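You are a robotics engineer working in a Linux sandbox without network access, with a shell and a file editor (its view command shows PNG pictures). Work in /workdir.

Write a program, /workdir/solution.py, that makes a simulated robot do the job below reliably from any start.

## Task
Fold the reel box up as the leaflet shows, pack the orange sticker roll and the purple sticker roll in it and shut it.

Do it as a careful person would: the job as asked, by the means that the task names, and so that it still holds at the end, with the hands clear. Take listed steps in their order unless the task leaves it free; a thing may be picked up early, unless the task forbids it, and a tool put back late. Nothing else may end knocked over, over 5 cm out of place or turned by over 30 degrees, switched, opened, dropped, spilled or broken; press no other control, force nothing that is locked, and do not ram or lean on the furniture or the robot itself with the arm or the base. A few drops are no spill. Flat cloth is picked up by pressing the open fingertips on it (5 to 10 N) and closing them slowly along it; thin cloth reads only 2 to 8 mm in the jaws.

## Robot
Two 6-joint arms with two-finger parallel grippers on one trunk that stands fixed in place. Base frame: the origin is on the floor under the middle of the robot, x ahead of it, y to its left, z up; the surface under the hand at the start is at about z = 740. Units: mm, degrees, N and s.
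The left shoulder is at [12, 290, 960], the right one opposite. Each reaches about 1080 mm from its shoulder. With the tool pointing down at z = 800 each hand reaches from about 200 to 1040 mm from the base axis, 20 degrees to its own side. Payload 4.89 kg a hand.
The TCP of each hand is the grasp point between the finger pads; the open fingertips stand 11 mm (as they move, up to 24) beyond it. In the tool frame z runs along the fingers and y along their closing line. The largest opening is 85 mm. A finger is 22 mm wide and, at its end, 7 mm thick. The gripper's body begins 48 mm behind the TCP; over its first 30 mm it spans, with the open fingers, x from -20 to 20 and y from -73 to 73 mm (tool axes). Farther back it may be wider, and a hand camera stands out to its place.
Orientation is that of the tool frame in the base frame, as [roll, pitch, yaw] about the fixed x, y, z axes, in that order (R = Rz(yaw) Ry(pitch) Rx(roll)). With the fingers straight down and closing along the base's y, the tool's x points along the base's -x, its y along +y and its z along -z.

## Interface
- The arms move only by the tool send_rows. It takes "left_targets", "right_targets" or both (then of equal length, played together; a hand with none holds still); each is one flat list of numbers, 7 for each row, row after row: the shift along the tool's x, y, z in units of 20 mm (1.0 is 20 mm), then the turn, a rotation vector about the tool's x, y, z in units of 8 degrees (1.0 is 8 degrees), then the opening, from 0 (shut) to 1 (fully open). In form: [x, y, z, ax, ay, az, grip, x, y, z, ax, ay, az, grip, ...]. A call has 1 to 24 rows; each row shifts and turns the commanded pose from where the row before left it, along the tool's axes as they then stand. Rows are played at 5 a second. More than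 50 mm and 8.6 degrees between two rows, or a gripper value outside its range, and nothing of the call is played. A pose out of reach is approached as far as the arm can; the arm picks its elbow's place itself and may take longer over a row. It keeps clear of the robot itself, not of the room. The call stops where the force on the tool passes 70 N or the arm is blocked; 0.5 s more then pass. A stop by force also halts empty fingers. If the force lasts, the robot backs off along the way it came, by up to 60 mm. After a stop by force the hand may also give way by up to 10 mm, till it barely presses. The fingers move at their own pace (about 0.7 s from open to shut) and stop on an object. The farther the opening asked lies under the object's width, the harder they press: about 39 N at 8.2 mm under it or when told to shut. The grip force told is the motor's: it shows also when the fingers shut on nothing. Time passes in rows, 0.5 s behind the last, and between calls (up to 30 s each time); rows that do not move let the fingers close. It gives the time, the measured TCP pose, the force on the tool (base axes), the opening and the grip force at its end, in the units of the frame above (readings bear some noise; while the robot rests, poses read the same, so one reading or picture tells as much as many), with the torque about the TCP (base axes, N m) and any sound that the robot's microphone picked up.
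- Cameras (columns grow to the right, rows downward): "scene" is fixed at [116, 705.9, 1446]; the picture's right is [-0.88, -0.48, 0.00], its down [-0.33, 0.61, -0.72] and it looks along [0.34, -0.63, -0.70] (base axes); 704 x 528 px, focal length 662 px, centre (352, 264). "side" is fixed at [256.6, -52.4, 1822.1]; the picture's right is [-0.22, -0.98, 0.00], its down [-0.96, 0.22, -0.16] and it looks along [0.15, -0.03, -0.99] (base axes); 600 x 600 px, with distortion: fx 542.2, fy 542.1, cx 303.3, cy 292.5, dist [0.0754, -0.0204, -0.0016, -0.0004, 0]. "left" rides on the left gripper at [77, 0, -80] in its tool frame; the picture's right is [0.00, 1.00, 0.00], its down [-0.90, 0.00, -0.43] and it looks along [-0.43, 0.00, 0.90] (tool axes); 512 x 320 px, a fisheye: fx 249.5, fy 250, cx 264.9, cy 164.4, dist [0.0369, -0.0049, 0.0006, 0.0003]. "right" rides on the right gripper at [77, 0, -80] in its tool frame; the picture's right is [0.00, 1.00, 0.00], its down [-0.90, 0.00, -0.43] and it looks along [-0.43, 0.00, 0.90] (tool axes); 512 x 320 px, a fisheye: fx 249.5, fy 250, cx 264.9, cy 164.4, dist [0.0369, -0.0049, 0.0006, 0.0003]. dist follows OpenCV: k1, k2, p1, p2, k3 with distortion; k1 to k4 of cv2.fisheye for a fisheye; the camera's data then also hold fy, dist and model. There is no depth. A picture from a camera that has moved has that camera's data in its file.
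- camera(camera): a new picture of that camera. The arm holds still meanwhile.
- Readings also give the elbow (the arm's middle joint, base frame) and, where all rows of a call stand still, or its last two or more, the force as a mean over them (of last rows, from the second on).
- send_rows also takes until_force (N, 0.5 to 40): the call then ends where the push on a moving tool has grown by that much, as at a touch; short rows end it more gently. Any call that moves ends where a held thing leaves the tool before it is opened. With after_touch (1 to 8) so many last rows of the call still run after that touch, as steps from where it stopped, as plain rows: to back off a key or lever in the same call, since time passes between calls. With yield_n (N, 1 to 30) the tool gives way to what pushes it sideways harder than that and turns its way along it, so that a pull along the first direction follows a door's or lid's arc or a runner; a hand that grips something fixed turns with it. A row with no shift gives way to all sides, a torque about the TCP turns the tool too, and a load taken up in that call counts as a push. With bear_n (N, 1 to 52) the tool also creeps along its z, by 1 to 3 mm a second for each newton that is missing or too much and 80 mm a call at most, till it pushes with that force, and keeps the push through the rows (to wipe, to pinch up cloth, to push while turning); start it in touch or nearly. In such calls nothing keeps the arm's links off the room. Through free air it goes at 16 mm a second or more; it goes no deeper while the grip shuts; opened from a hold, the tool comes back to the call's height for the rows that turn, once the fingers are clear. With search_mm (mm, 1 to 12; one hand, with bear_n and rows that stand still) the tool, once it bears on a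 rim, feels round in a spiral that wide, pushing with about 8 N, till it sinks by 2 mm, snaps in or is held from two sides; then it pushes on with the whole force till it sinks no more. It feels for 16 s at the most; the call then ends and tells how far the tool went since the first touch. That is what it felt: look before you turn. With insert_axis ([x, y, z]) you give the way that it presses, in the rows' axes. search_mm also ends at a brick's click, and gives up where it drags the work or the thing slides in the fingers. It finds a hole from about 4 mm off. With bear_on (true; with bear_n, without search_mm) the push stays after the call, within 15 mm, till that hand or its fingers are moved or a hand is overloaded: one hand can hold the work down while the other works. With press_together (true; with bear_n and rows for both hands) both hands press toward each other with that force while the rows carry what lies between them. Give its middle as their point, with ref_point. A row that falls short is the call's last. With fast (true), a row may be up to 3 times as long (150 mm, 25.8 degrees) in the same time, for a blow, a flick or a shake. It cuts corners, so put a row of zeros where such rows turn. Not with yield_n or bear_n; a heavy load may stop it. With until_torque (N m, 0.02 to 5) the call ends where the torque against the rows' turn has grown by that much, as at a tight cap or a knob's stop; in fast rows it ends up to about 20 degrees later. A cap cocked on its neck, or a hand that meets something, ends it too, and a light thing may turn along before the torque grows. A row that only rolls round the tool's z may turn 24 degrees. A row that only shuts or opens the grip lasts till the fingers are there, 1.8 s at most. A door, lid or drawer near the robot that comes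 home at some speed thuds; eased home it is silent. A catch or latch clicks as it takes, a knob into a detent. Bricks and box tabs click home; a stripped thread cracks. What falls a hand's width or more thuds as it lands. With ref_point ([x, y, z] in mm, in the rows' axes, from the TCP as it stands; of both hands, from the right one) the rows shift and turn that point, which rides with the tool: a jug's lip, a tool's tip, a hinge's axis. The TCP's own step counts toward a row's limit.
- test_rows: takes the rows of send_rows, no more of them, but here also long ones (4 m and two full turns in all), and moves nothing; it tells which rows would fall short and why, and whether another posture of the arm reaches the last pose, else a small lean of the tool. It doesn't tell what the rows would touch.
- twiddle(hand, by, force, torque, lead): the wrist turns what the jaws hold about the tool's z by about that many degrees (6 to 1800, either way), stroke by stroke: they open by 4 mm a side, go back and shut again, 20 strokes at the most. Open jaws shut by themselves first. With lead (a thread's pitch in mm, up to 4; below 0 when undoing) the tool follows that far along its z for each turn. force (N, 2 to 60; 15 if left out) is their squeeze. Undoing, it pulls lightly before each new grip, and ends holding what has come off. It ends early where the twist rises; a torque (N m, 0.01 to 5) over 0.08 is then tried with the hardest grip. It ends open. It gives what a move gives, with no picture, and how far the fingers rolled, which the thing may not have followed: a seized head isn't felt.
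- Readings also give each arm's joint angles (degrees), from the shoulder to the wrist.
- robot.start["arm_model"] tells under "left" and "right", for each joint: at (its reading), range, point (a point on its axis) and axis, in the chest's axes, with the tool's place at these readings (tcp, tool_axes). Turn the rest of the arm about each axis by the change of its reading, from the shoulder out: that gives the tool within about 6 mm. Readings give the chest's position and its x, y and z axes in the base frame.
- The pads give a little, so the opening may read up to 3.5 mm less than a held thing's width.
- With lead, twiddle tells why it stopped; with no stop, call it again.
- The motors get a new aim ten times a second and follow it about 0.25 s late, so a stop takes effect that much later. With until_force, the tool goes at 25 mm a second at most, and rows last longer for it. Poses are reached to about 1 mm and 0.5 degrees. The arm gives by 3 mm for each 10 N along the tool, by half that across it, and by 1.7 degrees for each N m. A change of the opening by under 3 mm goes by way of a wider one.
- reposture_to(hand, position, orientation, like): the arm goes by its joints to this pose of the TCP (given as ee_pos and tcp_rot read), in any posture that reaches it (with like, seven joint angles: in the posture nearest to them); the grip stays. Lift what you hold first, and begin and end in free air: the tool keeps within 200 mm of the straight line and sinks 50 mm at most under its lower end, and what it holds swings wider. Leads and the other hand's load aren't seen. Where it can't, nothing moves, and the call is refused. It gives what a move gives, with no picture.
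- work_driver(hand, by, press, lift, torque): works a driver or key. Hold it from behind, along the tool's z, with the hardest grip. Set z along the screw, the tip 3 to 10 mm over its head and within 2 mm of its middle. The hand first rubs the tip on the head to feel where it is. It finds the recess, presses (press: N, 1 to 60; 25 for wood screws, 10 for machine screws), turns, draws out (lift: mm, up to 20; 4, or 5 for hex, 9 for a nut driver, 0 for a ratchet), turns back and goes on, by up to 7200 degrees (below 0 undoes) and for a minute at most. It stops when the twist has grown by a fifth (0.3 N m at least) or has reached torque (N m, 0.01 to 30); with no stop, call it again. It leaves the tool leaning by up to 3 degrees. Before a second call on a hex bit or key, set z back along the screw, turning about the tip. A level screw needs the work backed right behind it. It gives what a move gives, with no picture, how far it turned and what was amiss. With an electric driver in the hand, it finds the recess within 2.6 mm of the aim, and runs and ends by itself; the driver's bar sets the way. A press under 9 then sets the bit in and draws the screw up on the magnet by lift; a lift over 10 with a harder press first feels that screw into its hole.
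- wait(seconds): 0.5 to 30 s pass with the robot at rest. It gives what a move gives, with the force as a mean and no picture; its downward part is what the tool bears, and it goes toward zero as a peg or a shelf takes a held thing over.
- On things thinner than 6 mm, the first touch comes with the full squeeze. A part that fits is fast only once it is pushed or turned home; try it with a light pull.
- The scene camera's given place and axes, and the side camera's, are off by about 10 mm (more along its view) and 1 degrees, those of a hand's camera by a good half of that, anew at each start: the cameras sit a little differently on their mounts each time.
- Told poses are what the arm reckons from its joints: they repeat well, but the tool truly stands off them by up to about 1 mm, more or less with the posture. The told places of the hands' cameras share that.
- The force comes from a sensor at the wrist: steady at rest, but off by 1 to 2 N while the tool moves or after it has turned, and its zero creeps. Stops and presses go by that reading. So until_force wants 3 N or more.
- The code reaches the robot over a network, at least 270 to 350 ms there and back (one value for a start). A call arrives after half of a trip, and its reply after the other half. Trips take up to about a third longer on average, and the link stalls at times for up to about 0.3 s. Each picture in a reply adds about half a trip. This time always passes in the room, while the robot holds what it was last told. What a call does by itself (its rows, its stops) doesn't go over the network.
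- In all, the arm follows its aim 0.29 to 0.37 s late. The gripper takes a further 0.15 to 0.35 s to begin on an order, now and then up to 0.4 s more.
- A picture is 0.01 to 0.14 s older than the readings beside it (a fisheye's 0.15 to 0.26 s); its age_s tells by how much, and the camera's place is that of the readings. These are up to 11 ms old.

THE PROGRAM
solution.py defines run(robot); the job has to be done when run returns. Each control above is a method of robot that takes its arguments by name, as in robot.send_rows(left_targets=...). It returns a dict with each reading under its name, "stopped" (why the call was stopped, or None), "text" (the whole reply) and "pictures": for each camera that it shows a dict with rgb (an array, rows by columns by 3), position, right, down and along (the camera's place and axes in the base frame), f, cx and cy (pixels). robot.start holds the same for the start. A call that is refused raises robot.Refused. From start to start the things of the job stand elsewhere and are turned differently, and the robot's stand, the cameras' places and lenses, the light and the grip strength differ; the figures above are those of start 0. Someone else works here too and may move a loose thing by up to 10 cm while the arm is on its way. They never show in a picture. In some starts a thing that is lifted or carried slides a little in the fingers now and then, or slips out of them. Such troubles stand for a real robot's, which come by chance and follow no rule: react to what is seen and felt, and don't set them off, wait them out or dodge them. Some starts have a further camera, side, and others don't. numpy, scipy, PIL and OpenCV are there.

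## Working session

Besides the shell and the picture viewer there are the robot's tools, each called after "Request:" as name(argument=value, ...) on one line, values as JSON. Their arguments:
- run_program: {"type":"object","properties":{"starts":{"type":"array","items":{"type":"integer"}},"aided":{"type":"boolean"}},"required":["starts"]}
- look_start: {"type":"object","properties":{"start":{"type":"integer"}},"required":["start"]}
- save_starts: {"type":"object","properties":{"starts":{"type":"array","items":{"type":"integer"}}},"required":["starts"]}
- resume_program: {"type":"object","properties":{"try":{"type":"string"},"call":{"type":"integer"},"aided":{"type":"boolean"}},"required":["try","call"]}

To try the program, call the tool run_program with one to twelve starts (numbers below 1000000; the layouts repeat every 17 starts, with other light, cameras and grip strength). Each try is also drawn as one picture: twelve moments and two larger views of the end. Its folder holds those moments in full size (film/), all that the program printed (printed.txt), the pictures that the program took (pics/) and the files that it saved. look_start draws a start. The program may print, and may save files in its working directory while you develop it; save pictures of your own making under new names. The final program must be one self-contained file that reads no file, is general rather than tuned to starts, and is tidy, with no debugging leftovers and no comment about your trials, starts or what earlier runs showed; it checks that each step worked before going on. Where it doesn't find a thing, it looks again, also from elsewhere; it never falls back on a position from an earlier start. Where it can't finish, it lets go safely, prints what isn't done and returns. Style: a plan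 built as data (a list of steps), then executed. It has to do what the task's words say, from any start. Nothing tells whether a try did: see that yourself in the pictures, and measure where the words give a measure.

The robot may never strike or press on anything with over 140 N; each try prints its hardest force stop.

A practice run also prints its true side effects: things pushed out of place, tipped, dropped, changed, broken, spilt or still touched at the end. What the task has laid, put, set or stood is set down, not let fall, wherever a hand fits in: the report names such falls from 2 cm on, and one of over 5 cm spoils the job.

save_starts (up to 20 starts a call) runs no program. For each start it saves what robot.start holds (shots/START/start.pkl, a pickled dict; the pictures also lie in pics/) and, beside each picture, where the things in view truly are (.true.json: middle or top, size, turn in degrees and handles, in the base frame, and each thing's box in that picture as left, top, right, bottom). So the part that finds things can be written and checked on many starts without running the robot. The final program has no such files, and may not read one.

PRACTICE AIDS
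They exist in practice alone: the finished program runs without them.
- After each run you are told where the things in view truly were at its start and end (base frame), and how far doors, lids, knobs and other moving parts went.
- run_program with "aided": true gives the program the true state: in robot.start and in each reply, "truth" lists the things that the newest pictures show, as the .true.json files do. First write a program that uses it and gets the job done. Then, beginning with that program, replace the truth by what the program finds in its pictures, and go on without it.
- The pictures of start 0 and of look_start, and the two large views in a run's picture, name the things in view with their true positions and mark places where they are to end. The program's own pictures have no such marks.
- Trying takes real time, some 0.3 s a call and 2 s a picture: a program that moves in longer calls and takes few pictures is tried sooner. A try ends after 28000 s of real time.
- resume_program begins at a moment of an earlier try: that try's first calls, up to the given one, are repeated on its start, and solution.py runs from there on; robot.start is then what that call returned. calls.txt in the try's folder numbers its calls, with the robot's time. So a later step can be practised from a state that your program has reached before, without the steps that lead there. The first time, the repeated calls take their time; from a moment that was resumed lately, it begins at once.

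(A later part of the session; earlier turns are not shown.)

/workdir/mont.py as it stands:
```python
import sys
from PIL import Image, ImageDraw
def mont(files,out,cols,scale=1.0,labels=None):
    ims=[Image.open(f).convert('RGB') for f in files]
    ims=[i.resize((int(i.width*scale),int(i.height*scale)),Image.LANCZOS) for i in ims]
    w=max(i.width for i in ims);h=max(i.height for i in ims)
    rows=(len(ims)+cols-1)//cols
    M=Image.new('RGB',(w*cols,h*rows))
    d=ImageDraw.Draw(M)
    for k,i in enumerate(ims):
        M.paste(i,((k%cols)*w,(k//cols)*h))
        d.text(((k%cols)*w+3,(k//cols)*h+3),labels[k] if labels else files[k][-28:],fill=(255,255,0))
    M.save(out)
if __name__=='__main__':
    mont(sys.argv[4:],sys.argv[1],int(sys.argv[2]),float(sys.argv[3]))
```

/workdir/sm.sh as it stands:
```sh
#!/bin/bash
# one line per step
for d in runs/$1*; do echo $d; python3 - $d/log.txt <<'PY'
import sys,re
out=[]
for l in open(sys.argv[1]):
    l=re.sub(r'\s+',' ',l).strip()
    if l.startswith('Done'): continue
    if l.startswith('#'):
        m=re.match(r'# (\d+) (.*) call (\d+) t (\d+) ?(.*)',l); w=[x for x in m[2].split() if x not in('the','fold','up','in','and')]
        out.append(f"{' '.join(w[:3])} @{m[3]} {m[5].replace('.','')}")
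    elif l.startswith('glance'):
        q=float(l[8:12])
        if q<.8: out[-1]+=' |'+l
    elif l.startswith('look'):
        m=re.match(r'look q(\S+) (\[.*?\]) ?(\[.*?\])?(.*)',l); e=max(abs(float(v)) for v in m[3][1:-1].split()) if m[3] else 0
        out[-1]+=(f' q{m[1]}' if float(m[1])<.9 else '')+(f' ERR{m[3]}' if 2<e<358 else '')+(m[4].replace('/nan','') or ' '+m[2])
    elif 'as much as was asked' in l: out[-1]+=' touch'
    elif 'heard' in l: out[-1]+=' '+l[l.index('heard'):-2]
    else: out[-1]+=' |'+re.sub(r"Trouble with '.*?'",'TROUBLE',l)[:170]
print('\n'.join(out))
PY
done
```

Request:
run_program(starts=[53,54,57,58,59,61,63,64], aided=true)

```text
start 53: the program ran to its end; ended at 884 s after 432 calls; force stops 3, the hardest at 72 N; side effects: none; picture: runs/060_start53/film.png
truly, at the start (base frame, mm): reel box middle [644.0, 143.0, 741.0], turned 30.0 degrees; sticker roll middle [796.0, -81.0, 750.0], turned -159.0 degrees; reel box inside top [644.0, 144.0, 743.0], turned 30.0 degrees; sticker roll middle [866.0, -169.0, 750.0], turned 114.0 degrees; reel box back wall middle [593.0, 232.0, 741.0], turned to -0.0 degrees (shut 90.0, open 0.0); reel box lid middle [544.0, 317.0, 741.0], turned to -0.0 degrees (shut 90.0, open 0.0); reel box left back ear middle [508.0, 183.0, 741.0], turned to 0.0 degrees (shut 90.0, open 0.0); reel box left lid wing middle [466.0, 276.0, 741.0], turned to 0.0 degrees (shut 90.0, open 0.0); reel box right back ear middle [678.0, 281.0, 741.0], turned to 0.0 degrees (shut 90.0, open 0.0); reel box right lid wing middle [618.0, 364.0, 741.0], turned to 0.0 degrees (shut 90.0, open 0.0); reel box lid flap middle [497.0, 398.0, 741.0], turned to 0.0 degrees (shut 90.0, open 0.0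); reel box left side middle [560.0, 94.0, 741.0], turned to -0.0 degrees (shut 90.0, open 0.0); reel box right side middle [729.0, 192.0, 741.0], turned to -0.0 degrees (shut 90.0, open 0.0); reel box front wall middle [696.0, 54.0, 741.0], turned to -0.0 degrees (shut 90.0, open 0.0); reel box left front ear middle [612.0, 3.0, 741.0], turned to -0.0 degrees (shut 90.0, open 0.0); reel box right front ear middle [782.0, 101.0, 741.0], turned to -0.0 degrees (shut 90.0, open 0.0)
truly, at the end (base frame, mm): reel box middle [612.0, 60.0, 741.0], turned 21.0 degrees; sticker roll middle [632.0, 83.0, 753.0], turned -139.0 degrees; reel box inside top [611.0, 62.0, 743.0], turned 21.0 degrees; sticker roll middle [590.0, 39.0, 753.0], turned 134.0 degrees; reel box lid flap middle [592.0, 112.0, 935.0], turned to 37.1 degrees (shut 90.0, open 0.0); reel box lid middle [580.0, 144.0, 851.0], turned to 52.6 degrees (shut 90.0, open 0.0); reel box left lid wing middle [524.0, 103.0, 849.0], turned to 97.7 degrees (shut 90.0, open 0.0); reel box right lid wing middle [649.0, 151.0, 849.0], turned to 97.6 degrees (shut 90.0, open 0.0); reel box wall top middle [639.0, -11.0, 790.0], turned to 87.5 degrees (shut 90.0, open 0.0); reel box inner wall middle [637.0, -7.0, 766.0], turned to 91.6 degrees (shut 90.0, open 0.0); reel box front wall middle [640.0, -14.0, 766.0], turned to 89.4 degrees (shut 90.0, open 0.0); reel box left back ear middle [542.0, 114.0, 765.0], turned to 92.5 degrees (shut 90.0, open 0.0); reel box right back ear middle [628.0, 147.0, 765.0], turned to 90.5 degrees (shut 90.0, open 0.0); reel box back wall middle [579.0, 148.0, 761.0], turned to 52.2 degrees (shut 90.0, open 0.0); reel box right front ear middle [680.0, 5.0, 765.0], turned to 89.6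 degrees (shut 90.0, open 0.0); reel box left front ear middle [597.0, -26.0, 765.0], turned to 89.6 degrees (shut 90.0, open 0.0)
truly, parts that move: reel box back wall turns from 90 (shut) to 0 (open) degrees: -0 at the start, -0.7 to 90.7 on the way, 52.2 at the end; reel box lid turns from 90 (shut) to 0 (open) degrees: -0 at the start, -2.8 to 87.3 on the way, 52.6 at the end; reel box left back ear turns from 90 (shut) to 0 (open) degrees: 0 at the start, -74 to 161.1 on the way, 92.5 at the end; reel box left lid wing turns from 90 (shut) to 0 (open) degrees: 0 at the start, 0 to 164.2 on the way, 97.7 at the end; reel box right back ear turns from 90 (shut) to 0 (open) degrees: 0 at the start, -74.7 to 157.5 on the way, 90.5 at the end; reel box right lid wing turns from 90 (shut) to 0 (open) degrees: 0 at the start, -0.2 to 164 on the way, 97.6 at the end; reel box lid flap turns from 90 (shut) to 0 (open) degrees: 0 at the start, 0 to 95.2 on the way, 37.1 at the end; reel box left side turns from 90 (shut) to 0 (open) degrees: -0 at the start, -0 to 159.4 on the way, 91.6 at the end
Trouble with 'shut the lid': the back wall stands at 48 degrees
Trouble with 'shut the lid': the back wall stands at 50 degrees
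Trouble with 'shut the lid': stopped in row 20 (right hand): the force on the tool passed its limit at 70 N (the readings are from after the stop); the commanded pose is now the measured one
Trouble with 'shut the lid': stopped in row 22 (left hand): the force on the tool passed its limit at 70 N (the readings are from after the stop); the commanded pose is now the measured one
Trouble with 'shut the lid': stopped in row 22 (left hand): the force on the tool passed its limit at 72 N (the readings are from after the stop); the commanded pose is now the measured one
Not done: shut the lid

start 54: the program ran to its end; ended at 790 s after 372 calls; force stops 0; side effects: none; picture: runs/060_start54/film.png
truly, at the start (base frame, mm): reel box middle [506.0, 256.0, 741.0], turned 5.0 degrees; sticker roll middle [448.0, 1.0, 750.0], turned 171.0 degrees; reel box inside top [506.0, 257.0, 743.0], turned 5.0 degrees; sticker roll middle [474.0, -110.0, 750.0], turned 41.0 degrees; reel box lid middle [490.0, 456.0, 741.0], turned to 0.0 degrees (shut 90.0, open 0.0); reel box back wall middle [498.0, 358.0, 741.0], turned to -0.0 degrees (shut 90.0, open 0.0); reel box right lid wing middle [577.0, 466.0, 741.0], turned to 0.0 degrees (shut 90.0, open 0.0); reel box right back ear middle [595.0, 366.0, 741.0], turned to 0.0 degrees (shut 90.0, open 0.0); reel box left lid wing middle [402.0, 452.0, 741.0], turned to 0.0 degrees (shut 90.0, open 0.0); reel box left back ear middle [400.0, 350.0, 741.0], turned to 0.0 degrees (shut 90.0, open 0.0); reel box lid flap middle [482.0, 549.0, 741.0], turned to 0.0 degrees (shut 90.0, open 0.0); reel box inner wall middle [519.0, 98.0, 741.0], turned to 0.0 degrees (shut 90.0, open 0.0); reel box right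 side middle [604.0, 263.0, 741.0], turned to -0.0 degrees (shut 90.0, open 0.0); reel box wall top middle [516.0, 125.0, 741.0], turned to -0.0 degrees (shut 90.0, open 0.0); reel box left side middle [408.0, 248.0, 741.0], turned to -0.0 degrees (shut 90.0, open 0.0); reel box front wall middle [514.0, 153.0, 741.0], turned to -0.0 degrees (shut 90.0, open 0.0)
truly, at the end (base frame, mm): reel box middle [502.0, 242.0, 741.0], turned -10.0 degrees; sticker roll middle [532.0, 249.0, 753.0], turned 175.0 degrees; reel box inside top [502.0, 243.0, 743.0], turned -10.0 degrees; sticker roll middle [474.0, -110.0, 750.0], turned 41.0 degrees; reel box lid flap middle [543.0, 473.0, 880.0], turned to 53.5 degrees (shut 90.0, open 0.0); reel box left lid wing middle [464.0, 418.0, 832.0], turned to 96.5 degrees (shut 90.0, open 0.0); reel box lid middle [532.0, 415.0, 816.0], turned to -0.1 degrees (shut 90.0, open 0.0); reel box right lid wing middle [598.0, 395.0, 832.0], turned to 95.0 degrees (shut 90.0, open 0.0); reel box wall top middle [488.0, 167.0, 790.0], turned to 85.2 degrees (shut 90.0, open 0.0); reel box front wall middle [488.0, 163.0, 766.0], turned to 89.4 degrees (shut 90.0, open 0.0); reel box right front ear middle [532.0, 159.0, 765.0], turned to 89.6 degrees (shut 90.0, open 0.0); reel box inner wall middle [489.0, 170.0, 766.0], turned to 94.0 degrees (shut 90.0, open 0.0); reel box left front ear middle [445.0, 175.0, 765.0], turned to 89.6 degrees (shut 90.0, open 0.0); reel box back wall middle [519.0, 338.0, 756.0], turned to 37.5 degrees (shut 90.0, open 0.0); reel box left back ear middle [469.0, 322.0, 765.0], turned to 95.8 degrees (shut 90.0, open 0.0); reel box right back ear middle [561.0, 308.0, 765.0], turned to 89.4 degrees (shut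 90.0, open 0.0)
truly, parts that move: reel box lid turns from 90 (shut) to 0 (open) degrees: 0 at the start, -2.4 to 5.9 on the way, -0.1 at the end; reel box back wall turns from 90 (shut) to 0 (open) degrees: -0 at the start, -0 to 88.4 on the way, 37.5 at the end; reel box right lid wing turns from 90 (shut) to 0 (open) degrees: 0 at the start, 0 to 159.7 on the way, 95 at the end; reel box right back ear turns from 90 (shut) to 0 (open) degrees: 0 at the start, -75.3 to 156 on the way, 89.4 at the end; reel box left lid wing turns from 90 (shut) to 0 (open) degrees: 0 at the start, 0 to 162.3 on the way, 96.5 at the end; reel box left back ear turns from 90 (shut) to 0 (open) degrees: 0 at the start, -76.6 to 166.1 on the way, 95.8 at the end; reel box lid flap turns from 90 (shut) to 0 (open) degrees: 0 at the start, 0 to 94.4 on the way, 53.5 at the end; reel box inner wall turns from 90 (shut) to 0 (open) degrees: 0 at the start, 0 to 109.1 on the way, 94 at the end
Trouble with 'pack the purple roll': the purple roll has moved
Trouble with 'pack the purple roll': the purple roll has moved
Trouble with 'pack the purple roll': the purple roll has moved
Trouble with 'pack the purple roll': the purple roll has moved
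Trouble with 'pack the purple roll': the purple roll has moved
Not done: pack the purple roll; see that both rolls lie well in the box; shut the lid

start 57: the program ran to its end; ended at 819 s after 368 calls; force stops 0; side effects: none; picture: runs/060_start57/film.png
truly, at the start (base frame, mm): reel box middle [727.0, 91.0, 741.0], turned -169.0 degrees; sticker roll middle [533.0, 25.0, 750.0], turned 76.0 degrees; reel box inside top [727.0, 90.0, 743.0], turned -169.0 degrees; sticker roll middle [595.0, -106.0, 750.0], turned 57.0 degrees; reel box inner wall middle [698.0, 246.0, 741.0], turned to 0.0 degrees (shut 90.0, open 0.0); reel box wall top middle [703.0, 220.0, 741.0], turned to -0.0 degrees (shut 90.0, open 0.0); reel box front wall middle [708.0, 193.0, 741.0], turned to -0.0 degrees (shut 90.0, open 0.0); reel box left front ear middle [804.0, 213.0, 741.0], turned to -0.0 degrees (shut 90.0, open 0.0); reel box right front ear middle [611.0, 177.0, 741.0], turned to -0.0 degrees (shut 90.0, open 0.0); reel box right lid wing middle [678.0, -126.0, 741.0], turned to 0.0 degrees (shut 90.0, open 0.0); reel box lid flap middle [781.0, -198.0, 741.0], turned to 0.0 degrees (shut 90.0, open 0.0); reel box lid middle [764.0, -106.0, 741.0], turned to 0.0 degrees (shut 90.0, open 0.0); reel box left side middle [823.0, 110.0, 741.0], turned to -0.0 degrees (shut 90.0, open 0.0); reel box right back ear middle [650.0, -28.0, 741.0], turned to 0.0 degrees (shut 90.0, open 0.0); reel box right side middle [630.0, 73.0, 741.0], turned to -0.0 degrees (shut 90.0, open 0.0); reel box back wall middle [746.0, -10.0, 741.0], turned to -0.0 degrees (shut 90.0, open 0.0)
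truly, at the end (base frame, mm): reel box middle [722.0, 75.0, 741.0], turned -165.0 degrees; sticker roll middle [751.0, 69.0, 753.0], turned 90.0 degrees; reel box inside top [722.0, 73.0, 743.0], turned -165.0 degrees; sticker roll middle [693.0, 78.0, 753.0], turned 72.0 degrees; reel box wall top middle [703.0, 149.0, 790.0], turned to 85.7 degrees (shut 90.0, open 0.0); reel box lid middle [724.0, 68.0, 789.0], turned to 93.2 degrees (shut 90.0, open 0.0); reel box lid flap middle [705.0, 141.0, 768.0], turned to 86.5 degrees (shut 90.0, open 0.0); reel box front wall middle [702.0, 152.0, 766.0], turned to 89.4 degrees (shut 90.0, open 0.0); reel box inner wall middle [704.0, 145.0, 766.0], turned to 93.5 degrees (shut 90.0, open 0.0); reel box left front ear middle [745.0, 160.0, 765.0], turned to 89.6 degrees (shut 90.0, open 0.0); reel box right front ear middle [660.0, 137.0, 765.0], turned to 89.6 degrees (shut 90.0, open 0.0); reel box right lid wing middle [657.0, 54.0, 770.0], turned to 95.3 degrees (shut 90.0, open 0.0); reel box left lid wing middle [789.0, 88.0, 770.0], turned to 93.5 degrees (shut 90.0, open 0.0); reel box right side middle [651.0, 57.0, 766.0], turned to 91.5 degrees (shut 90.0, open 0.0); reel box left side middle [793.0, 94.0, 766.0], turned to 91.4 degrees (shut 90.0, open 0.0); reel box back wall middle [742.0, -2.0, 766.0], turned to 87.4 degrees (shut 90.0, open 0.0)
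truly, parts that move: reel box inner wall turns from 90 (shut) to 0 (open) degrees: 0 at the start, 0 to 108.9 on the way, 93.5 at the end; reel box wall top turns from 90 (shut) to 0 (open) degrees: -0 at the start, -0.3 to 98.5 on the way, 85.7 at the end; reel box front wall turns from 90 (shut) to 0 (open) degrees: -0 at the start, -0.6 to 91 on the way, 89.4 at the end; reel box left front ear turns from 90 (shut) to 0 (open) degrees: -0 at the start, -72.9 to 157.8 on the way, 89.6 at the end; reel box right front ear turns from 90 (shut) to 0 (open) degrees: -0 at the start, -72.2 to 159 on the way, 89.6 at the end; reel box right lid wing turns from 90 (shut) to 0 (open) degrees: 0 at the start, 0 to 160.5 on the way, 95.3 at the end; reel box lid flap turns from 90 (shut) to 0 (open) degrees: 0 at the start, 0 to 101.1 on the way, 86.5 at the end; reel box lid turns from 90 (shut) to 0 (open) degrees: 0 at the start, -2.7 to 93.2 on the way, 93.2 at the end
The box is folded, packed and shut.

start 58: the program ran to its end; ended at 791 s after 355 calls; force stops 0; side effects: none; picture: runs/060_start58/film.png
truly, at the start (base frame, mm): reel box middle [437.0, 64.0, 741.0], turned 9.0 degrees; sticker roll middle [389.0, -202.0, 750.0], turned 72.0 degrees; reel box inside top [437.0, 65.0, 743.0], turned 9.0 degrees; sticker roll middle [595.0, -358.0, 750.0], turned 42.0 degrees; reel box right side middle [534.0, 79.0, 741.0], turned to -0.0 degrees (shut 90.0, open 0.0); leaflet middle [830.0, -30.0, 873.0], turned -86.0 degrees; reel box right back ear middle [519.0, 180.0, 741.0], turned to 0.0 degrees (shut 90.0, open 0.0); reel box right front ear middle [550.0, -25.0, 741.0], turned to -0.0 degrees (shut 90.0, open 0.0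); reel box back wall middle [422.0, 166.0, 741.0], turned to -0.0 degrees (shut 90.0, open 0.0); reel box right lid wing middle [493.0, 279.0, 741.0], turned to 0.0 degrees (shut 90.0, open 0.0); reel box front wall middle [453.0, -39.0, 741.0], turned to -0.0 degrees (shut 90.0, open 0.0); reel box wall top middle [457.0, -66.0, 741.0], turned to -0.0 degrees (shut 90.0, open 0.0); reel box inner wall middle [461.0, -92.0, 741.0], turned to 0.0 degrees (shut 90.0, open 0.0); reel box lid middle [407.0, 262.0, 741.0], turned to 0.0 degrees (shut 90.0, open 0.0); reel box left side middle [340.0, 49.0, 741.0], turned to -0.0 degrees (shut 90.0, open 0.0); reel box left back ear middle [325.0, 150.0, 741.0], turned to 0.0 degrees (shut 90.0, open 0.0)
truly, at the end (base frame, mm): reel box middle [446.0, 63.0, 741.0], turned 8.0 degrees; sticker roll middle [471.0, 80.0, 753.0], turned 80.0 degrees; reel box inside top [445.0, 65.0, 743.0], turned 8.0 degrees; sticker roll middle [423.0, 48.0, 753.0], turned 50.0 degrees; reel box wall top middle [456.0, -12.0, 790.0], turned to 87.4 degrees (shut 90.0, open 0.0); reel box lid flap middle [455.0, -4.0, 771.0], turned to 87.3 degrees (shut 90.0, open 0.0); reel box lid middle [445.0, 70.0, 790.0], turned to 92.3 degrees (shut 90.0, open 0.0); reel box front wall middle [457.0, -16.0, 766.0], turned to 89.4 degrees (shut 90.0, open 0.0); reel box inner wall middle [456.0, -9.0, 766.0], turned to 91.7 degrees (shut 90.0, open 0.0); reel box right front ear middle [500.0, -6.0, 765.0], turned to 89.6 degrees (shut 90.0, open 0.0); reel box left front ear middle [412.0, -18.0, 765.0], turned to 89.6 degrees (shut 90.0, open 0.0); reel box right lid wing middle [512.0, 76.0, 772.0], turned to 94.9 degrees (shut 90.0, open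 0.0); reel box left lid wing middle [378.0, 58.0, 772.0], turned to 96.0 degrees (shut 90.0, open 0.0); reel box back wall middle [435.0, 142.0, 766.0], turned to 87.4 degrees (shut 90.0, open 0.0); reel box right side middle [518.0, 73.0, 766.0], turned to 91.5 degrees (shut 90.0, open 0.0); reel box left side middle [373.0, 53.0, 766.0], turned to 91.5 degrees (shut 90.0, open 0.0)
truly, parts that move: reel box right side turns from 90 (shut) to 0 (open) degrees: -0 at the start, -0 to 159.4 on the way, 91.5 at the end; reel box right back ear turns from 90 (shut) to 0 (open) degrees: 0 at the start, -74.2 to 159.2 on the way, 89.5 at the end; reel box right front ear turns from 90 (shut) to 0 (open) degrees: -0 at the start, -74.2 to 157.7 on the way, 89.6 at the end; reel box back wall turns from 90 (shut) to 0 (open) degrees: -0 at the start, -0.1 to 90.6 on the way, 87.4 at the end; reel box right lid wing turns from 90 (shut) to 0 (open) degrees: 0 at the start, 0 to 159.6 on the way, 94.9 at the end; reel box front wall turns from 90 (shut) to 0 (open) degrees: -0 at the start, -0.4 to 90.8 on the way, 89.4 at the end; reel box wall top turns from 90 (shut) to 0 (open) degrees: -0 at the start, -0.3 to 98.5 on the way, 87.4 at the end; reel box inner wall turns from 90 (shut) to 0 (open) degrees: 0 at the start, 0 to 108.8 on the way, 91.7 at the end
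The box is folded, packed and shut.

start 59: the program ran to its end; ended at 786 s after 371 calls; force stops 0; side effects: none; picture: runs/060_start59/film.png
truly, at the start (base frame, mm): reel box middle [511.0, 233.0, 741.0], turned -12.0 degrees; sticker roll middle [359.0, 5.0, 750.0], turned -58.0 degrees; reel box inside top [511.0, 235.0, 743.0], turned -12.0 degrees; sticker roll middle [681.0, -52.0, 750.0], turned -68.0 degrees; reel box back wall middle [533.0, 334.0, 741.0], turned to -0.0 degrees (shut 90.0, open 0.0); reel box lid middle [553.0, 430.0, 741.0], turned to 0.0 degrees (shut 90.0, open 0.0); reel box right back ear middle [628.0, 313.0, 741.0], turned to 0.0 degrees (shut 90.0, open 0.0); reel box right lid wing middle [640.0, 414.0, 741.0], turned to 0.0 degrees (shut 90.0, open 0.0); reel box left lid wing middle [468.0, 451.0, 741.0], turned to 0.0 degrees (shut 90.0, open 0.0); reel box left back ear middle [437.0, 354.0, 741.0], turned to 0.0 degrees (shut 90.0, open 0.0); reel box lid flap middle [573.0, 521.0, 741.0], turned to 0.0 degrees (shut 90.0, open 0.0); reel box right side middle [607.0, 212.0, 741.0], turned to -0.0 degrees (shut 90.0, open 0.0); leaflet middle [806.0, 226.0, 873.0], turned -75.0 degrees; reel box left side middle [415.0, 254.0, 741.0], turned to -0.0 degrees (shut 90.0, open 0.0); reel box inner wall middle [478.0, 79.0, 741.0], turned to 0.0 degrees (shut 90.0, open 0.0); reel box right front ear middle [585.0, 110.0, 741.0], turned to -0.0 degrees (shut 90.0, open 0.0)
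truly, at the end (base frame, mm): reel box middle [484.0, 208.0, 741.0], turned 0.0 degrees; sticker roll middle [511.0, 220.0, 753.0], turned -58.0 degrees; reel box inside top [484.0, 209.0, 743.0], turned 0.0 degrees; sticker roll middle [458.0, 196.0, 753.0], turned -69.0 degrees; reel box wall top middle [483.0, 132.0, 790.0], turned to 85.7 degrees (shut 90.0, open 0.0); reel box lid flap middle [483.0, 140.0, 771.0], turned to 87.3 degrees (shut 90.0, open 0.0); reel box lid middle [484.0, 215.0, 790.0], turned to 92.3 degrees (shut 90.0, open 0.0); reel box front wall middle [483.0, 128.0, 766.0], turned to 89.4 degrees (shut 90.0, open 0.0); reel box inner wall middle [483.0, 135.0, 766.0], turned to 93.4 degrees (shut 90.0, open 0.0); reel box left front ear middle [439.0, 132.0, 765.0], turned to 89.6 degrees (shut 90.0, open 0.0); reel box right front ear middle [528.0, 131.0, 765.0], turned to 89.6 degrees (shut 90.0, open 0.0); reel box left lid wing middle [416.0, 212.0, 771.0], turned to 96.2 degrees (shut 90.0, open 0.0); reel box right lid wing middle [552.0, 211.0, 771.0], turned to 95.3 degrees (shut 90.0, open 0.0); reel box back wall middle [484.0, 288.0, 766.0], turned to 87.5 degrees (shut 90.0, open 0.0); reel box left side middle [410.0, 208.0, 766.0], turned to 91.0 degrees (shut 90.0, open 0.0); reel box right side middle [557.0, 207.0, 766.0], turned to 91.5 degrees (shut 90.0, open 0.0)
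truly, parts that move: reel box back wall turns from 90 (shut) to 0 (open) degrees: -0 at the start, -0 to 90.6 on the way, 87.5 at the end; reel box lid turns from 90 (shut) to 0 (open) degrees: 0 at the start, -2.4 to 92.3 on the way, 92.3 at the end; reel box right back ear turns from 90 (shut) to 0 (open) degrees: 0 at the start, -74.1 to 156.3 on the way, 89.8 at the end; reel box right lid wing turns from 90 (shut) to 0 (open) degrees: 0 at the start, 0 to 160.4 on the way, 95.3 at the end; reel box left lid wing turns from 90 (shut) to 0 (open) degrees: 0 at the start, 0 to 161.6 on the way, 96.2 at the end; reel box left back ear turns from 90 (shut) to 0 (open) degrees: 0 at the start, -75.8 to 172 on the way, 91.5 at the end; reel box lid flap turns from 90 (shut) to 0 (open) degrees: 0 at the start, 0 to 98.4 on the way, 87.3 at the end; reel box right side turns from 90 (shut) to 0 (open) degrees: -0 at the start, -0 to 159.4 on the way, 91.5 at the end
The box is folded, packed and shut.

start 61: the program ran to its end; ended at 799 s after 372 calls; force stops 0; side effects: none; picture: runs/060_start61/film.png
truly, at the start (base frame, mm): reel box middle [392.0, 135.0, 741.0], turned 26.0 degrees; sticker roll middle [417.0, -123.0, 750.0], turned 170.0 degrees; reel box inside top [392.0, 137.0, 743.0], turned 26.0 degrees; sticker roll middle [547.0, -74.0, 750.0], turned 77.0 degrees; leaflet middle [744.0, 280.0, 873.0], turned -94.0 degrees; reel box inner wall middle [463.0, -6.0, 741.0], turned to 0.0 degrees (shut 90.0, open 0.0); reel box wall top middle [451.0, 18.0, 741.0], turned to -0.0 degrees (shut 90.0, open 0.0); reel box front wall middle [438.0, 43.0, 741.0], turned to -0.0 degrees (shut 90.0, open 0.0); reel box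 right front ear middle [527.0, 85.0, 741.0], turned to -0.0 degrees (shut 90.0, open 0.0); reel box left front ear middle [351.0, -3.0, 741.0], turned to -0.0 degrees (shut 90.0, open 0.0); reel box right back ear middle [434.0, 271.0, 741.0], turned to 0.0 degrees (shut 90.0, open 0.0); reel box right side middle [480.0, 179.0, 741.0], turned to -0.0 degrees (shut 90.0, open 0.0); reel box right lid wing middle [380.0, 357.0, 741.0], turned to 0.0 degrees (shut 90.0, open 0.0); reel box left side middle [304.0, 91.0, 741.0], turned to -0.0 degrees (shut 90.0, open 0.0); reel box back wall middle [346.0, 228.0, 741.0], turned to -0.0 degrees (shut 90.0, open 0.0)
truly, at the end (base frame, mm): reel box middle [447.0, 140.0, 741.0], turned 8.0 degrees; sticker roll middle [473.0, 156.0, 753.0], turned 178.0 degrees; reel box inside top [447.0, 141.0, 743.0], turned 8.0 degrees; sticker roll middle [422.0, 125.0, 753.0], turned 84.0 degrees; reel box wall top middle [458.0, 64.0, 790.0], turned to 87.6 degrees (shut 90.0, open 0.0); reel box lid flap middle [457.0, 72.0, 771.0], turned to 87.3 degrees (shut 90.0, open 0.0); reel box lid middle [446.0, 147.0, 790.0], turned to 92.3 degrees (shut 90.0, open 0.0); reel box front wall middle [459.0, 61.0, 766.0], turned to 89.4 degrees (shut 90.0, open 0.0); reel box inner wall middle [458.0, 68.0, 766.0], turned to 91.6 degrees (shut 90.0, open 0.0); reel box left front ear middle [414.0, 58.0, 765.0], turned to 89.6 degrees (shut 90.0, open 0.0); reel box right front ear middle [502.0, 71.0, 765.0], turned to 89.6 degrees (shut 90.0, open 0.0); reel box left lid wing middle [380.0, 134.0, 772.0], turned to 97.7 degrees (shut 90.0, open 0.0); reel box right lid wing middle [514.0, 153.0, 772.0], turned to 95.2 degrees (shut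 90.0, open 0.0); reel box back wall middle [436.0, 219.0, 766.0], turned to 87.4 degrees (shut 90.0, open 0.0); reel box left side middle [375.0, 129.0, 766.0], turned to 91.5 degrees (shut 90.0, open 0.0); reel box right side middle [520.0, 150.0, 766.0], turned to 91.5 degrees (shut 90.0, open 0.0)
truly, parts that move: reel box inner wall turns from 90 (shut) to 0 (open) degrees: 0 at the start, 0 to 108.8 on the way, 91.6 at the end; reel box wall top turns from 90 (shut) to 0 (open) degrees: -0 at the start, -0.4 to 98.6 on the way, 87.6 at the end; reel box front wall turns from 90 (shut) to 0 (open) degrees: -0 at the start, -0.4 to 91 on the way, 89.4 at the end; reel box right front ear turns from 90 (shut) to 0 (open) degrees: -0 at the start, -75.7 to 158.5 on the way, 89.6 at the end; reel box left front ear turns from 90 (shut) to 0 (open) degrees: -0 at the start, -74.1 to 162.8 on the way, 89.6 at the end; reel box right back ear turns from 90 (shut) to 0 (open) degrees: 0 at the start, -75.7 to 158.5 on the way, 90 at the end; reel box right side turns from 90 (shut) to 0 (open) degrees: -0 at the start, -0 to 159.9 on the way, 91.5 at the end; reel box right lid wing turns from 90 (shut) to 0 (open) degrees: 0 at the start, 0 to 160.1 on the way, 95.2 at the end
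The box is folded, packed and shut.

start 63: the program ran to its end; ended at 935 s after 440 calls; force stops 0; side effects: none; picture: runs/060_start63/film.png
truly, at the start (base frame, mm): reel box middle [433.0, 136.0, 741.0], turned -18.0 degrees; sticker roll middle [263.0, -63.0, 750.0], turned -144.0 degrees; reel box inside top [434.0, 138.0, 743.0], turned -18.0 degrees; sticker roll middle [387.0, -102.0, 750.0], turned 81.0 degrees; leaflet middle [713.0, 0.0, 873.0], turned -88.0 degrees; reel box lid flap middle [525.0, 416.0, 741.0], turned to 0.0 degrees (shut 90.0, open 0.0); reel box right front ear middle [493.0, 6.0, 741.0], turned to -0.0 degrees (shut 90.0, open 0.0); reel box right lid wing middle [580.0, 302.0, 741.0], turned to 0.0 degrees (shut 90.0, open 0.0); reel box lid middle [496.0, 327.0, 741.0], turned to 0.0 degrees (shut 90.0, open 0.0); reel box inner wall middle [384.0, -14.0, 741.0], turned to 0.0 degrees (shut 90.0, open 0.0); reel box wall top middle [392.0, 12.0, 741.0], turned to -0.0 degrees (shut 90.0, open 0.0); reel box front wall middle [401.0, 38.0, 741.0], turned to -0.0 degrees (shut 90.0, open 0.0); reel box left lid wing middle [414.0, 358.0, 741.0], turned to 0.0 degrees (shut 90.0, open 0.0); reel box right side middle [526.0, 105.0, 741.0], turned to -0.0 degrees (shut 90.0, open 0.0); reel box right back ear middle [558.0, 203.0, 741.0], turned to 0.0 degrees (shut 90.0, open 0.0); reel box back wall middle [465.0, 234.0, 741.0], turned to -0.0 degrees (shut 90.0, open 0.0)
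truly, at the end (base frame, mm): reel box middle [465.0, 83.0, 741.0], turned 1.0 degrees; sticker roll middle [492.0, 97.0, 753.0], turned -144.0 degrees; reel box inside top [465.0, 85.0, 743.0], turned 1.0 degrees; sticker roll middle [438.0, 72.0, 753.0], turned 63.0 degrees; reel box wall top middle [466.0, 7.0, 790.0], turned to 88.2 degrees (shut 90.0, open 0.0); reel box lid flap middle [466.0, 15.0, 768.0], turned to 86.3 degrees (shut 90.0, open 0.0); reel box lid middle [465.0, 90.0, 788.0], turned to 93.4 degrees (shut 90.0, open 0.0); reel box front wall middle [466.0, 4.0, 766.0], turned to 89.4 degrees (shut 90.0, open 0.0); reel box inner wall middle [466.0, 11.0, 766.0], turned to 91.0 degrees (shut 90.0, open 0.0); reel box right front ear middle [510.0, 7.0, 765.0], turned to 89.6 degrees (shut 90.0, open 0.0); reel box left front ear middle [422.0, 7.0, 765.0], turned to 89.6 degrees (shut 90.0, open 0.0); reel box right lid wing middle [533.0, 88.0, 770.0], turned to 95.9 degrees (shut 90.0, open 0.0); reel box left lid wing middle [398.0, 87.0, 770.0], turned to 96.3 degrees (shut 90.0, open 0.0); reel box back wall middle [464.0, 163.0, 766.0], turned to 87.4 degrees (shut 90.0, open 0.0); reel box right side middle [539.0, 84.0, 766.0], turned to 91.0 degrees (shut 90.0, open 0.0); reel box left side middle [392.0, 82.0, 766.0], turned to 91.5 degrees (shut 90.0, open 0.0)
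truly, parts that move: reel box lid flap turns from 90 (shut) to 0 (open) degrees: 0 at the start, 0 to 97.8 on the way, 86.3 at the end; reel box right front ear turns from 90 (shut) to 0 (open) degrees: -0 at the start, -73.9 to 158.9 on the way, 89.6 at the end; reel box right lid wing turns from 90 (shut) to 0 (open) degrees: 0 at the start, 0 to 161.3 on the way, 95.9 at the end; reel box lid turns from 90 (shut) to 0 (open) degrees: 0 at the start, -2.3 to 93.4 on the way, 93.4 at the end; reel box inner wall turns from 90 (shut) to 0 (open) degrees: 0 at the start, 0 to 109.5 on the way, 91 at the end; reel box wall top turns from 90 (shut) to 0 (open) degrees: -0 at the start, -0 to 98.5 on the way, 88.2 at the end; reel box front wall turns from 90 (shut) to 0 (open) degrees: -0 at the start, -4 to 90.9 on the way, 89.4 at the end; reel box left lid wing turns from 90 (shut) to 0 (open) degrees: 0 at the start, 0 to 161.9 on the way, 96.3 at the end
Trouble with 'fold in the near back ear': the near back ear stands at -6 degrees
Trouble with 'lift the back wall off the table': the back wall stands at 2 degrees
Trouble with 'fold in the near wing': the near wing stands at 6 degrees
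The box is folded, packed and shut.

start 64: the program ran to its end; ended at 847 s after 384 calls; force stops 0; side effects: none; picture: runs/060_start64/film.png
truly, at the start (base frame, mm): reel box middle [349.0, 150.0, 741.0], turned -12.0 degrees; sticker roll middle [357.0, -207.0, 750.0], turned 62.0 degrees; reel box inside top [349.0, 151.0, 743.0], turned -12.0 degrees; sticker roll middle [677.0, -59.0, 750.0], turned -40.0 degrees; leaflet middle [756.0, 256.0, 873.0], turned -87.0 degrees; reel box right lid wing middle [478.0, 331.0, 741.0], turned to 0.0 degrees (shut 90.0, open 0.0); reel box right front ear middle [423.0, 27.0, 741.0], turned to -0.0 degrees (shut 90.0, open 0.0); reel box right back ear middle [467.0, 230.0, 741.0], turned to 0.0 degrees (shut 90.0, open 0.0); reel box right side middle [445.0, 129.0, 741.0], turned to -0.0 degrees (shut 90.0, open 0.0); reel box lid flap middle [411.0, 438.0, 741.0], turned to 0.0 degrees (shut 90.0, open 0.0); reel box inner wall middle [316.0, -4.0, 741.0], turned to 0.0 degrees (shut 90.0, open 0.0); reel box lid middle [392.0, 347.0, 741.0], turned to 0.0 degrees (shut 90.0, open 0.0); reel box wall top middle [322.0, 22.0, 741.0], turned to -0.0 degrees (shut 90.0, open 0.0); reel box front wall middle [327.0, 49.0, 741.0], turned to -0.0 degrees (shut 90.0, open 0.0); reel box back wall middle [371.0, 251.0, 741.0], turned to -0.0 degrees (shut 90.0, open 0.0)
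truly, at the end (base frame, mm): reel box middle [412.0, 87.0, 741.0], turned -17.0 degrees; sticker roll middle [442.0, 92.0, 753.0], turned 46.0 degrees; reel box inside top [413.0, 89.0, 743.0], turned -17.0 degrees; sticker roll middle [383.0, 84.0, 753.0], turned -58.0 degrees; reel box wall top middle [389.0, 15.0, 790.0], turned to 87.6 degrees (shut 90.0, open 0.0); reel box lid flap middle [392.0, 23.0, 769.0], turned to 86.7 degrees (shut 90.0, open 0.0); reel box lid middle [414.0, 94.0, 789.0], turned to 92.9 degrees (shut 90.0, open 0.0); reel box front wall middle [389.0, 12.0, 766.0], turned to 89.4 degrees (shut 90.0, open 0.0); reel box inner wall middle [391.0, 18.0, 766.0], turned to 91.6 degrees (shut 90.0, open 0.0); reel box left front ear middle [347.0, 28.0, 765.0], turned to 89.6 degrees (shut 90.0, open 0.0); reel box right front ear middle [432.0, 2.0, 765.0], turned to 89.6 degrees (shut 90.0, open 0.0); reel box left lid wing middle [349.0, 111.0, 771.0], turned to 97.8 degrees (shut 90.0, open 0.0); reel box right lid wing middle [477.0, 71.0, 771.0], turned to 97.9 degrees (shut 90.0, open 0.0); reel box back wall middle [436.0, 164.0, 766.0], turned to 87.4 degrees (shut 90.0, open 0.0); reel box left side middle [342.0, 109.0, 766.0], turned to 91.5 degrees (shut 90.0, open 0.0); reel box right side middle [482.0, 66.0, 766.0], turned to 91.5 degrees (shut 90.0, open 0.0)
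truly, parts that move: reel box right lid wing turns from 90 (shut) to 0 (open) degrees: 0 at the start, 0 to 164.5 on the way, 97.9 at the end; reel box right front ear turns from 90 (shut) to 0 (open) degrees: -0 at the start, -73.9 to 158.4 on the way, 89.6 at the end; reel box right back ear turns from 90 (shut) to 0 (open) degrees: 0 at the start, -73.9 to 157.9 on the way, 89.5 at the end; reel box right side turns from 90 (shut) to 0 (open) degrees: -0 at the start, -0 to 159.4 on the way, 91.5 at the end; reel box lid flap turns from 90 (shut) to 0 (open) degrees: 0 at the start, 0 to 98.3 on the way, 86.7 at the end; reel box inner wall turns from 90 (shut) to 0 (open) degrees: 0 at the start, 0 to 109.2 on the way, 91.6 at the end; reel box lid turns from 90 (shut) to 0 (open) degrees: 0 at the start, -2.3 to 92.9 on the way, 92.9 at the end; reel box wall top turns from 90 (shut) to 0 (open) degrees: -0 at the start, -0.4 to 98.5 on the way, 87.6 at the end
Trouble with 'pack the purple roll': the purple roll has moved
The box is folded, packed and shut.
```

```bash
cd /workdir; ./sm.sh 060 | grep -E "^runs|\||ERR| q0" | cut -c1-260; P=runs/060_start54/pics; L=($(ls $P/*.png | tail -8)); python3 mont.py /tmp/m.png 4 0.75 ${L[@]}
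```

```text
runs/060_start53
far front ear @108 [-16] |slide lid 76 [646.6 144.6 30. ] -> [576.6 94.6 20. ] [574.5 93.9 19.9] ffe=92/90 fs=87/86
pack orange roll @301  |roll orange [26.8 12.5] [581.9 95.3 21.8]
pack purple roll @322  touch |roll purple [-27.7 -12.7] [581.6 95.4 21.8]
shut lid @343 [78] bw=48/50 l=44/42 f=53/54 |TROUBLE: the back wall stands at 48 degrees bw=48/50 l=44/42 f=53/54
shut lid @371 [78] bw=50/52 l=54/52 f=37/37 |TROUBLE: the back wall stands at 50 degrees bw=50/52 l=54/52 f=36/37
shut lid @398 [77] |TEXT 405 836.0 ['stopped in row 20 (right hand): the force on the tool passed its limit at 70 N (the readings are from after the stop); the commanded pose is now the meas |TROUBLE: stopped in row 20 (right hand): the force on the tool passe
shut lid @412 [78] |TEXT 419 860.1 ['stopped in row 22 (left hand): the force on the tool passed its limit at 70 N (the readings are from after the stop); the commanded pose is now the measu |TROUBLE: stopped in row 22 (left hand): the force on the tool passed
shut lid @424 [92] |TEXT 431 881.8 ['stopped in row 22 (left hand): the force on the tool passed its limit at 72 N (the readings are from after the stop); the commanded pose is now the measu |TROUBLE: stopped in row 22 (left hand): the force on the tool passed
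runs/060_start54
far side @21 [23] |roll purple jumped [ 472.8 -111.2] [473.4 -86.7] fs=95/95 ffe=-42/-42 fbe=-43/-42
far wing @255 [-35] |slide lid 73 [523.2 261.3 0.4] -> [503.2 241.3 -9.6] [503.5 241.9 -9.4] fw=96/95 bw=41/38 l=-5/-0
pack orange roll @305  touch |roll orange [29.3 11.2] [501.6 242.6 -10.1]
pack purple roll @326  |TROUBLE: the purple roll has moved |roll purple [ 34.1 -333.5] [501.6 242.7 -10.1]
pack purple roll @336  |TROUBLE: the purple roll has moved |roll purple [ 33.9 -332.5] [501.7 242.6 -10.1]
pack purple roll @346  |TROUBLE: the purple roll has moved |roll purple [ 33.9 -334.3] [501.7 242.8 -10.1]
pack purple roll @356  |TROUBLE: the purple roll has moved |roll purple [ 34.4 -334.2] [501.6 242.7 -10.1]
pack purple roll @366  |TROUBLE: the purple roll has moved |Not done: pack the purple roll; see that both rolls lie well in the box; shut the lid
runs/060_start57
far back ear @109 [-14] |slide front 76 [ 730.9 92.1 -169.5] -> [ 710.9 72.1 -169.5] [ 711.2 72.7 -169.5] fbe=88/91 fs=85/85
pack orange roll @303  touch |roll orange [26.6 14.2] [ 721.7 72.7 -165.9]
pack purple roll @324  touch |roll purple [-27.5 -9.1] [ 721.9 72.9 -165.9]
shut lid @345 [93] bw=86/87 l=88/93 f=88/86 |The box is folded, packed and shut.
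runs/060_start58
pack orange roll @290  touch |roll orange [27.8 9.5] [445. 65.1 8.2]
pack purple roll @311  touch |roll purple [-24.6 -11.7] [445.1 64.7 8.2]
shut lid @332 [44] |glance q0.79 [-0.1 -1.6 -0.1] bw=87/87 l=88/92 f=88/87 |The box is folded, packed and shut.
runs/060_start59
near back ear @96 [71] |TEXT 105 222.0 ['stopped in row 3 (right hand): the held thing left the tool; the commanded pose is now the measured one'] nbe=97/100 ns=79/78
far back ear @110 [-42] |slide lid 76 [528.1 224.5 -16.3] -> [478.1 204.5 3.7] [477.7 205.1 3.3] fbe=85/90 fs=86/86
pack orange roll @306  touch |roll orange [27.7 13.5] [483.4 208.4 -0.5]
pack purple roll @327  touch |roll purple [-26.4 -9.8] [483.4 208.5 -0.5]
shut lid @348 [142] bw=87/88 l=88/92 f=90/87 |The box is folded, packed and shut.
runs/060_start61
far front ear @98 [-81] |slide lid 76 [396.2 136.8 26.1] -> [436.2 136.8 11.1] [436.2 136.4 10.8] ffe=91/92 fs=86/86
pack orange roll @307  touch |roll orange [28.6 10.5] [447. 142.3 8.1]
pack purple roll @328  touch |roll purple [-27.2 -11.1] [447. 142.4 8. ]
shut lid @349 [70] bw=88/87 l=87/92 f=89/87 |The box is folded, packed and shut.
runs/060_start63
near back ear @98 [36] |low agreement 0.3 [449.7 110.6 -16.7] {'near back ear': 88, 'near side': 98} |low agreement 0.3 [449.3 109.5 -17. ] {'near back ear': 25, 'near side': 98} |roll purple jumped [389.6 -94.2] [ 377.6 -130.2] nbe=-6/-5 ns=93/92 |TROUBLE: th
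near back ear @119 [10] |slide lid 76 [440.9 68.9 -19.7] -> [430.9 88.9 0.3] |glance q0.79 [ 0.5 -0. 0.6] [432.4 88.7 0.3] nbe=87/91 ns=87/86
lift back wall @234 [36] bw=2/2 l=-3/-2 |TROUBLE: the back wall stands at 2 degrees bw=3/2 l=-4/-2
near wing @317 [37] nw=6/5 bw=38/38 l=-0/-0 |TROUBLE: the near wing stands at 6 degrees nw=6/5 bw=38/38 l=-1/-0
pack orange roll @374  touch |roll orange [27.8 13.7] [465.7 87.1 0.5]
pack purple roll @395  touch |roll purple [-27.2 -10.9] [465.7 87.1 0.5]
shut lid @416 [103] bw=88/87 l=87/93 f=89/86 |The box is folded, packed and shut.
runs/060_start64
near side @47 [-15] |slide lid 71 [349.5 150.6 -12. ] -> [399.5 90.6 -12. ] [400.7 90. -11.9] ns=96/95 nfe=-43/-43 nbe=-44/-43
pack orange roll @306  touch |roll orange [27.9 11.4] [413. 89.3 -17.2]
pack purple roll @327  |TROUBLE: the purple roll has moved |roll purple [363.7 -91.7] [413.2 89.4 -17.2]
pack purple roll @340  touch |roll purple [-26.8 -11.5] [413.2 89.3 -17.2]
shut lid @361 [93] bw=88/87 l=87/93 f=89/87 |The box is folded, packed and shut.
```

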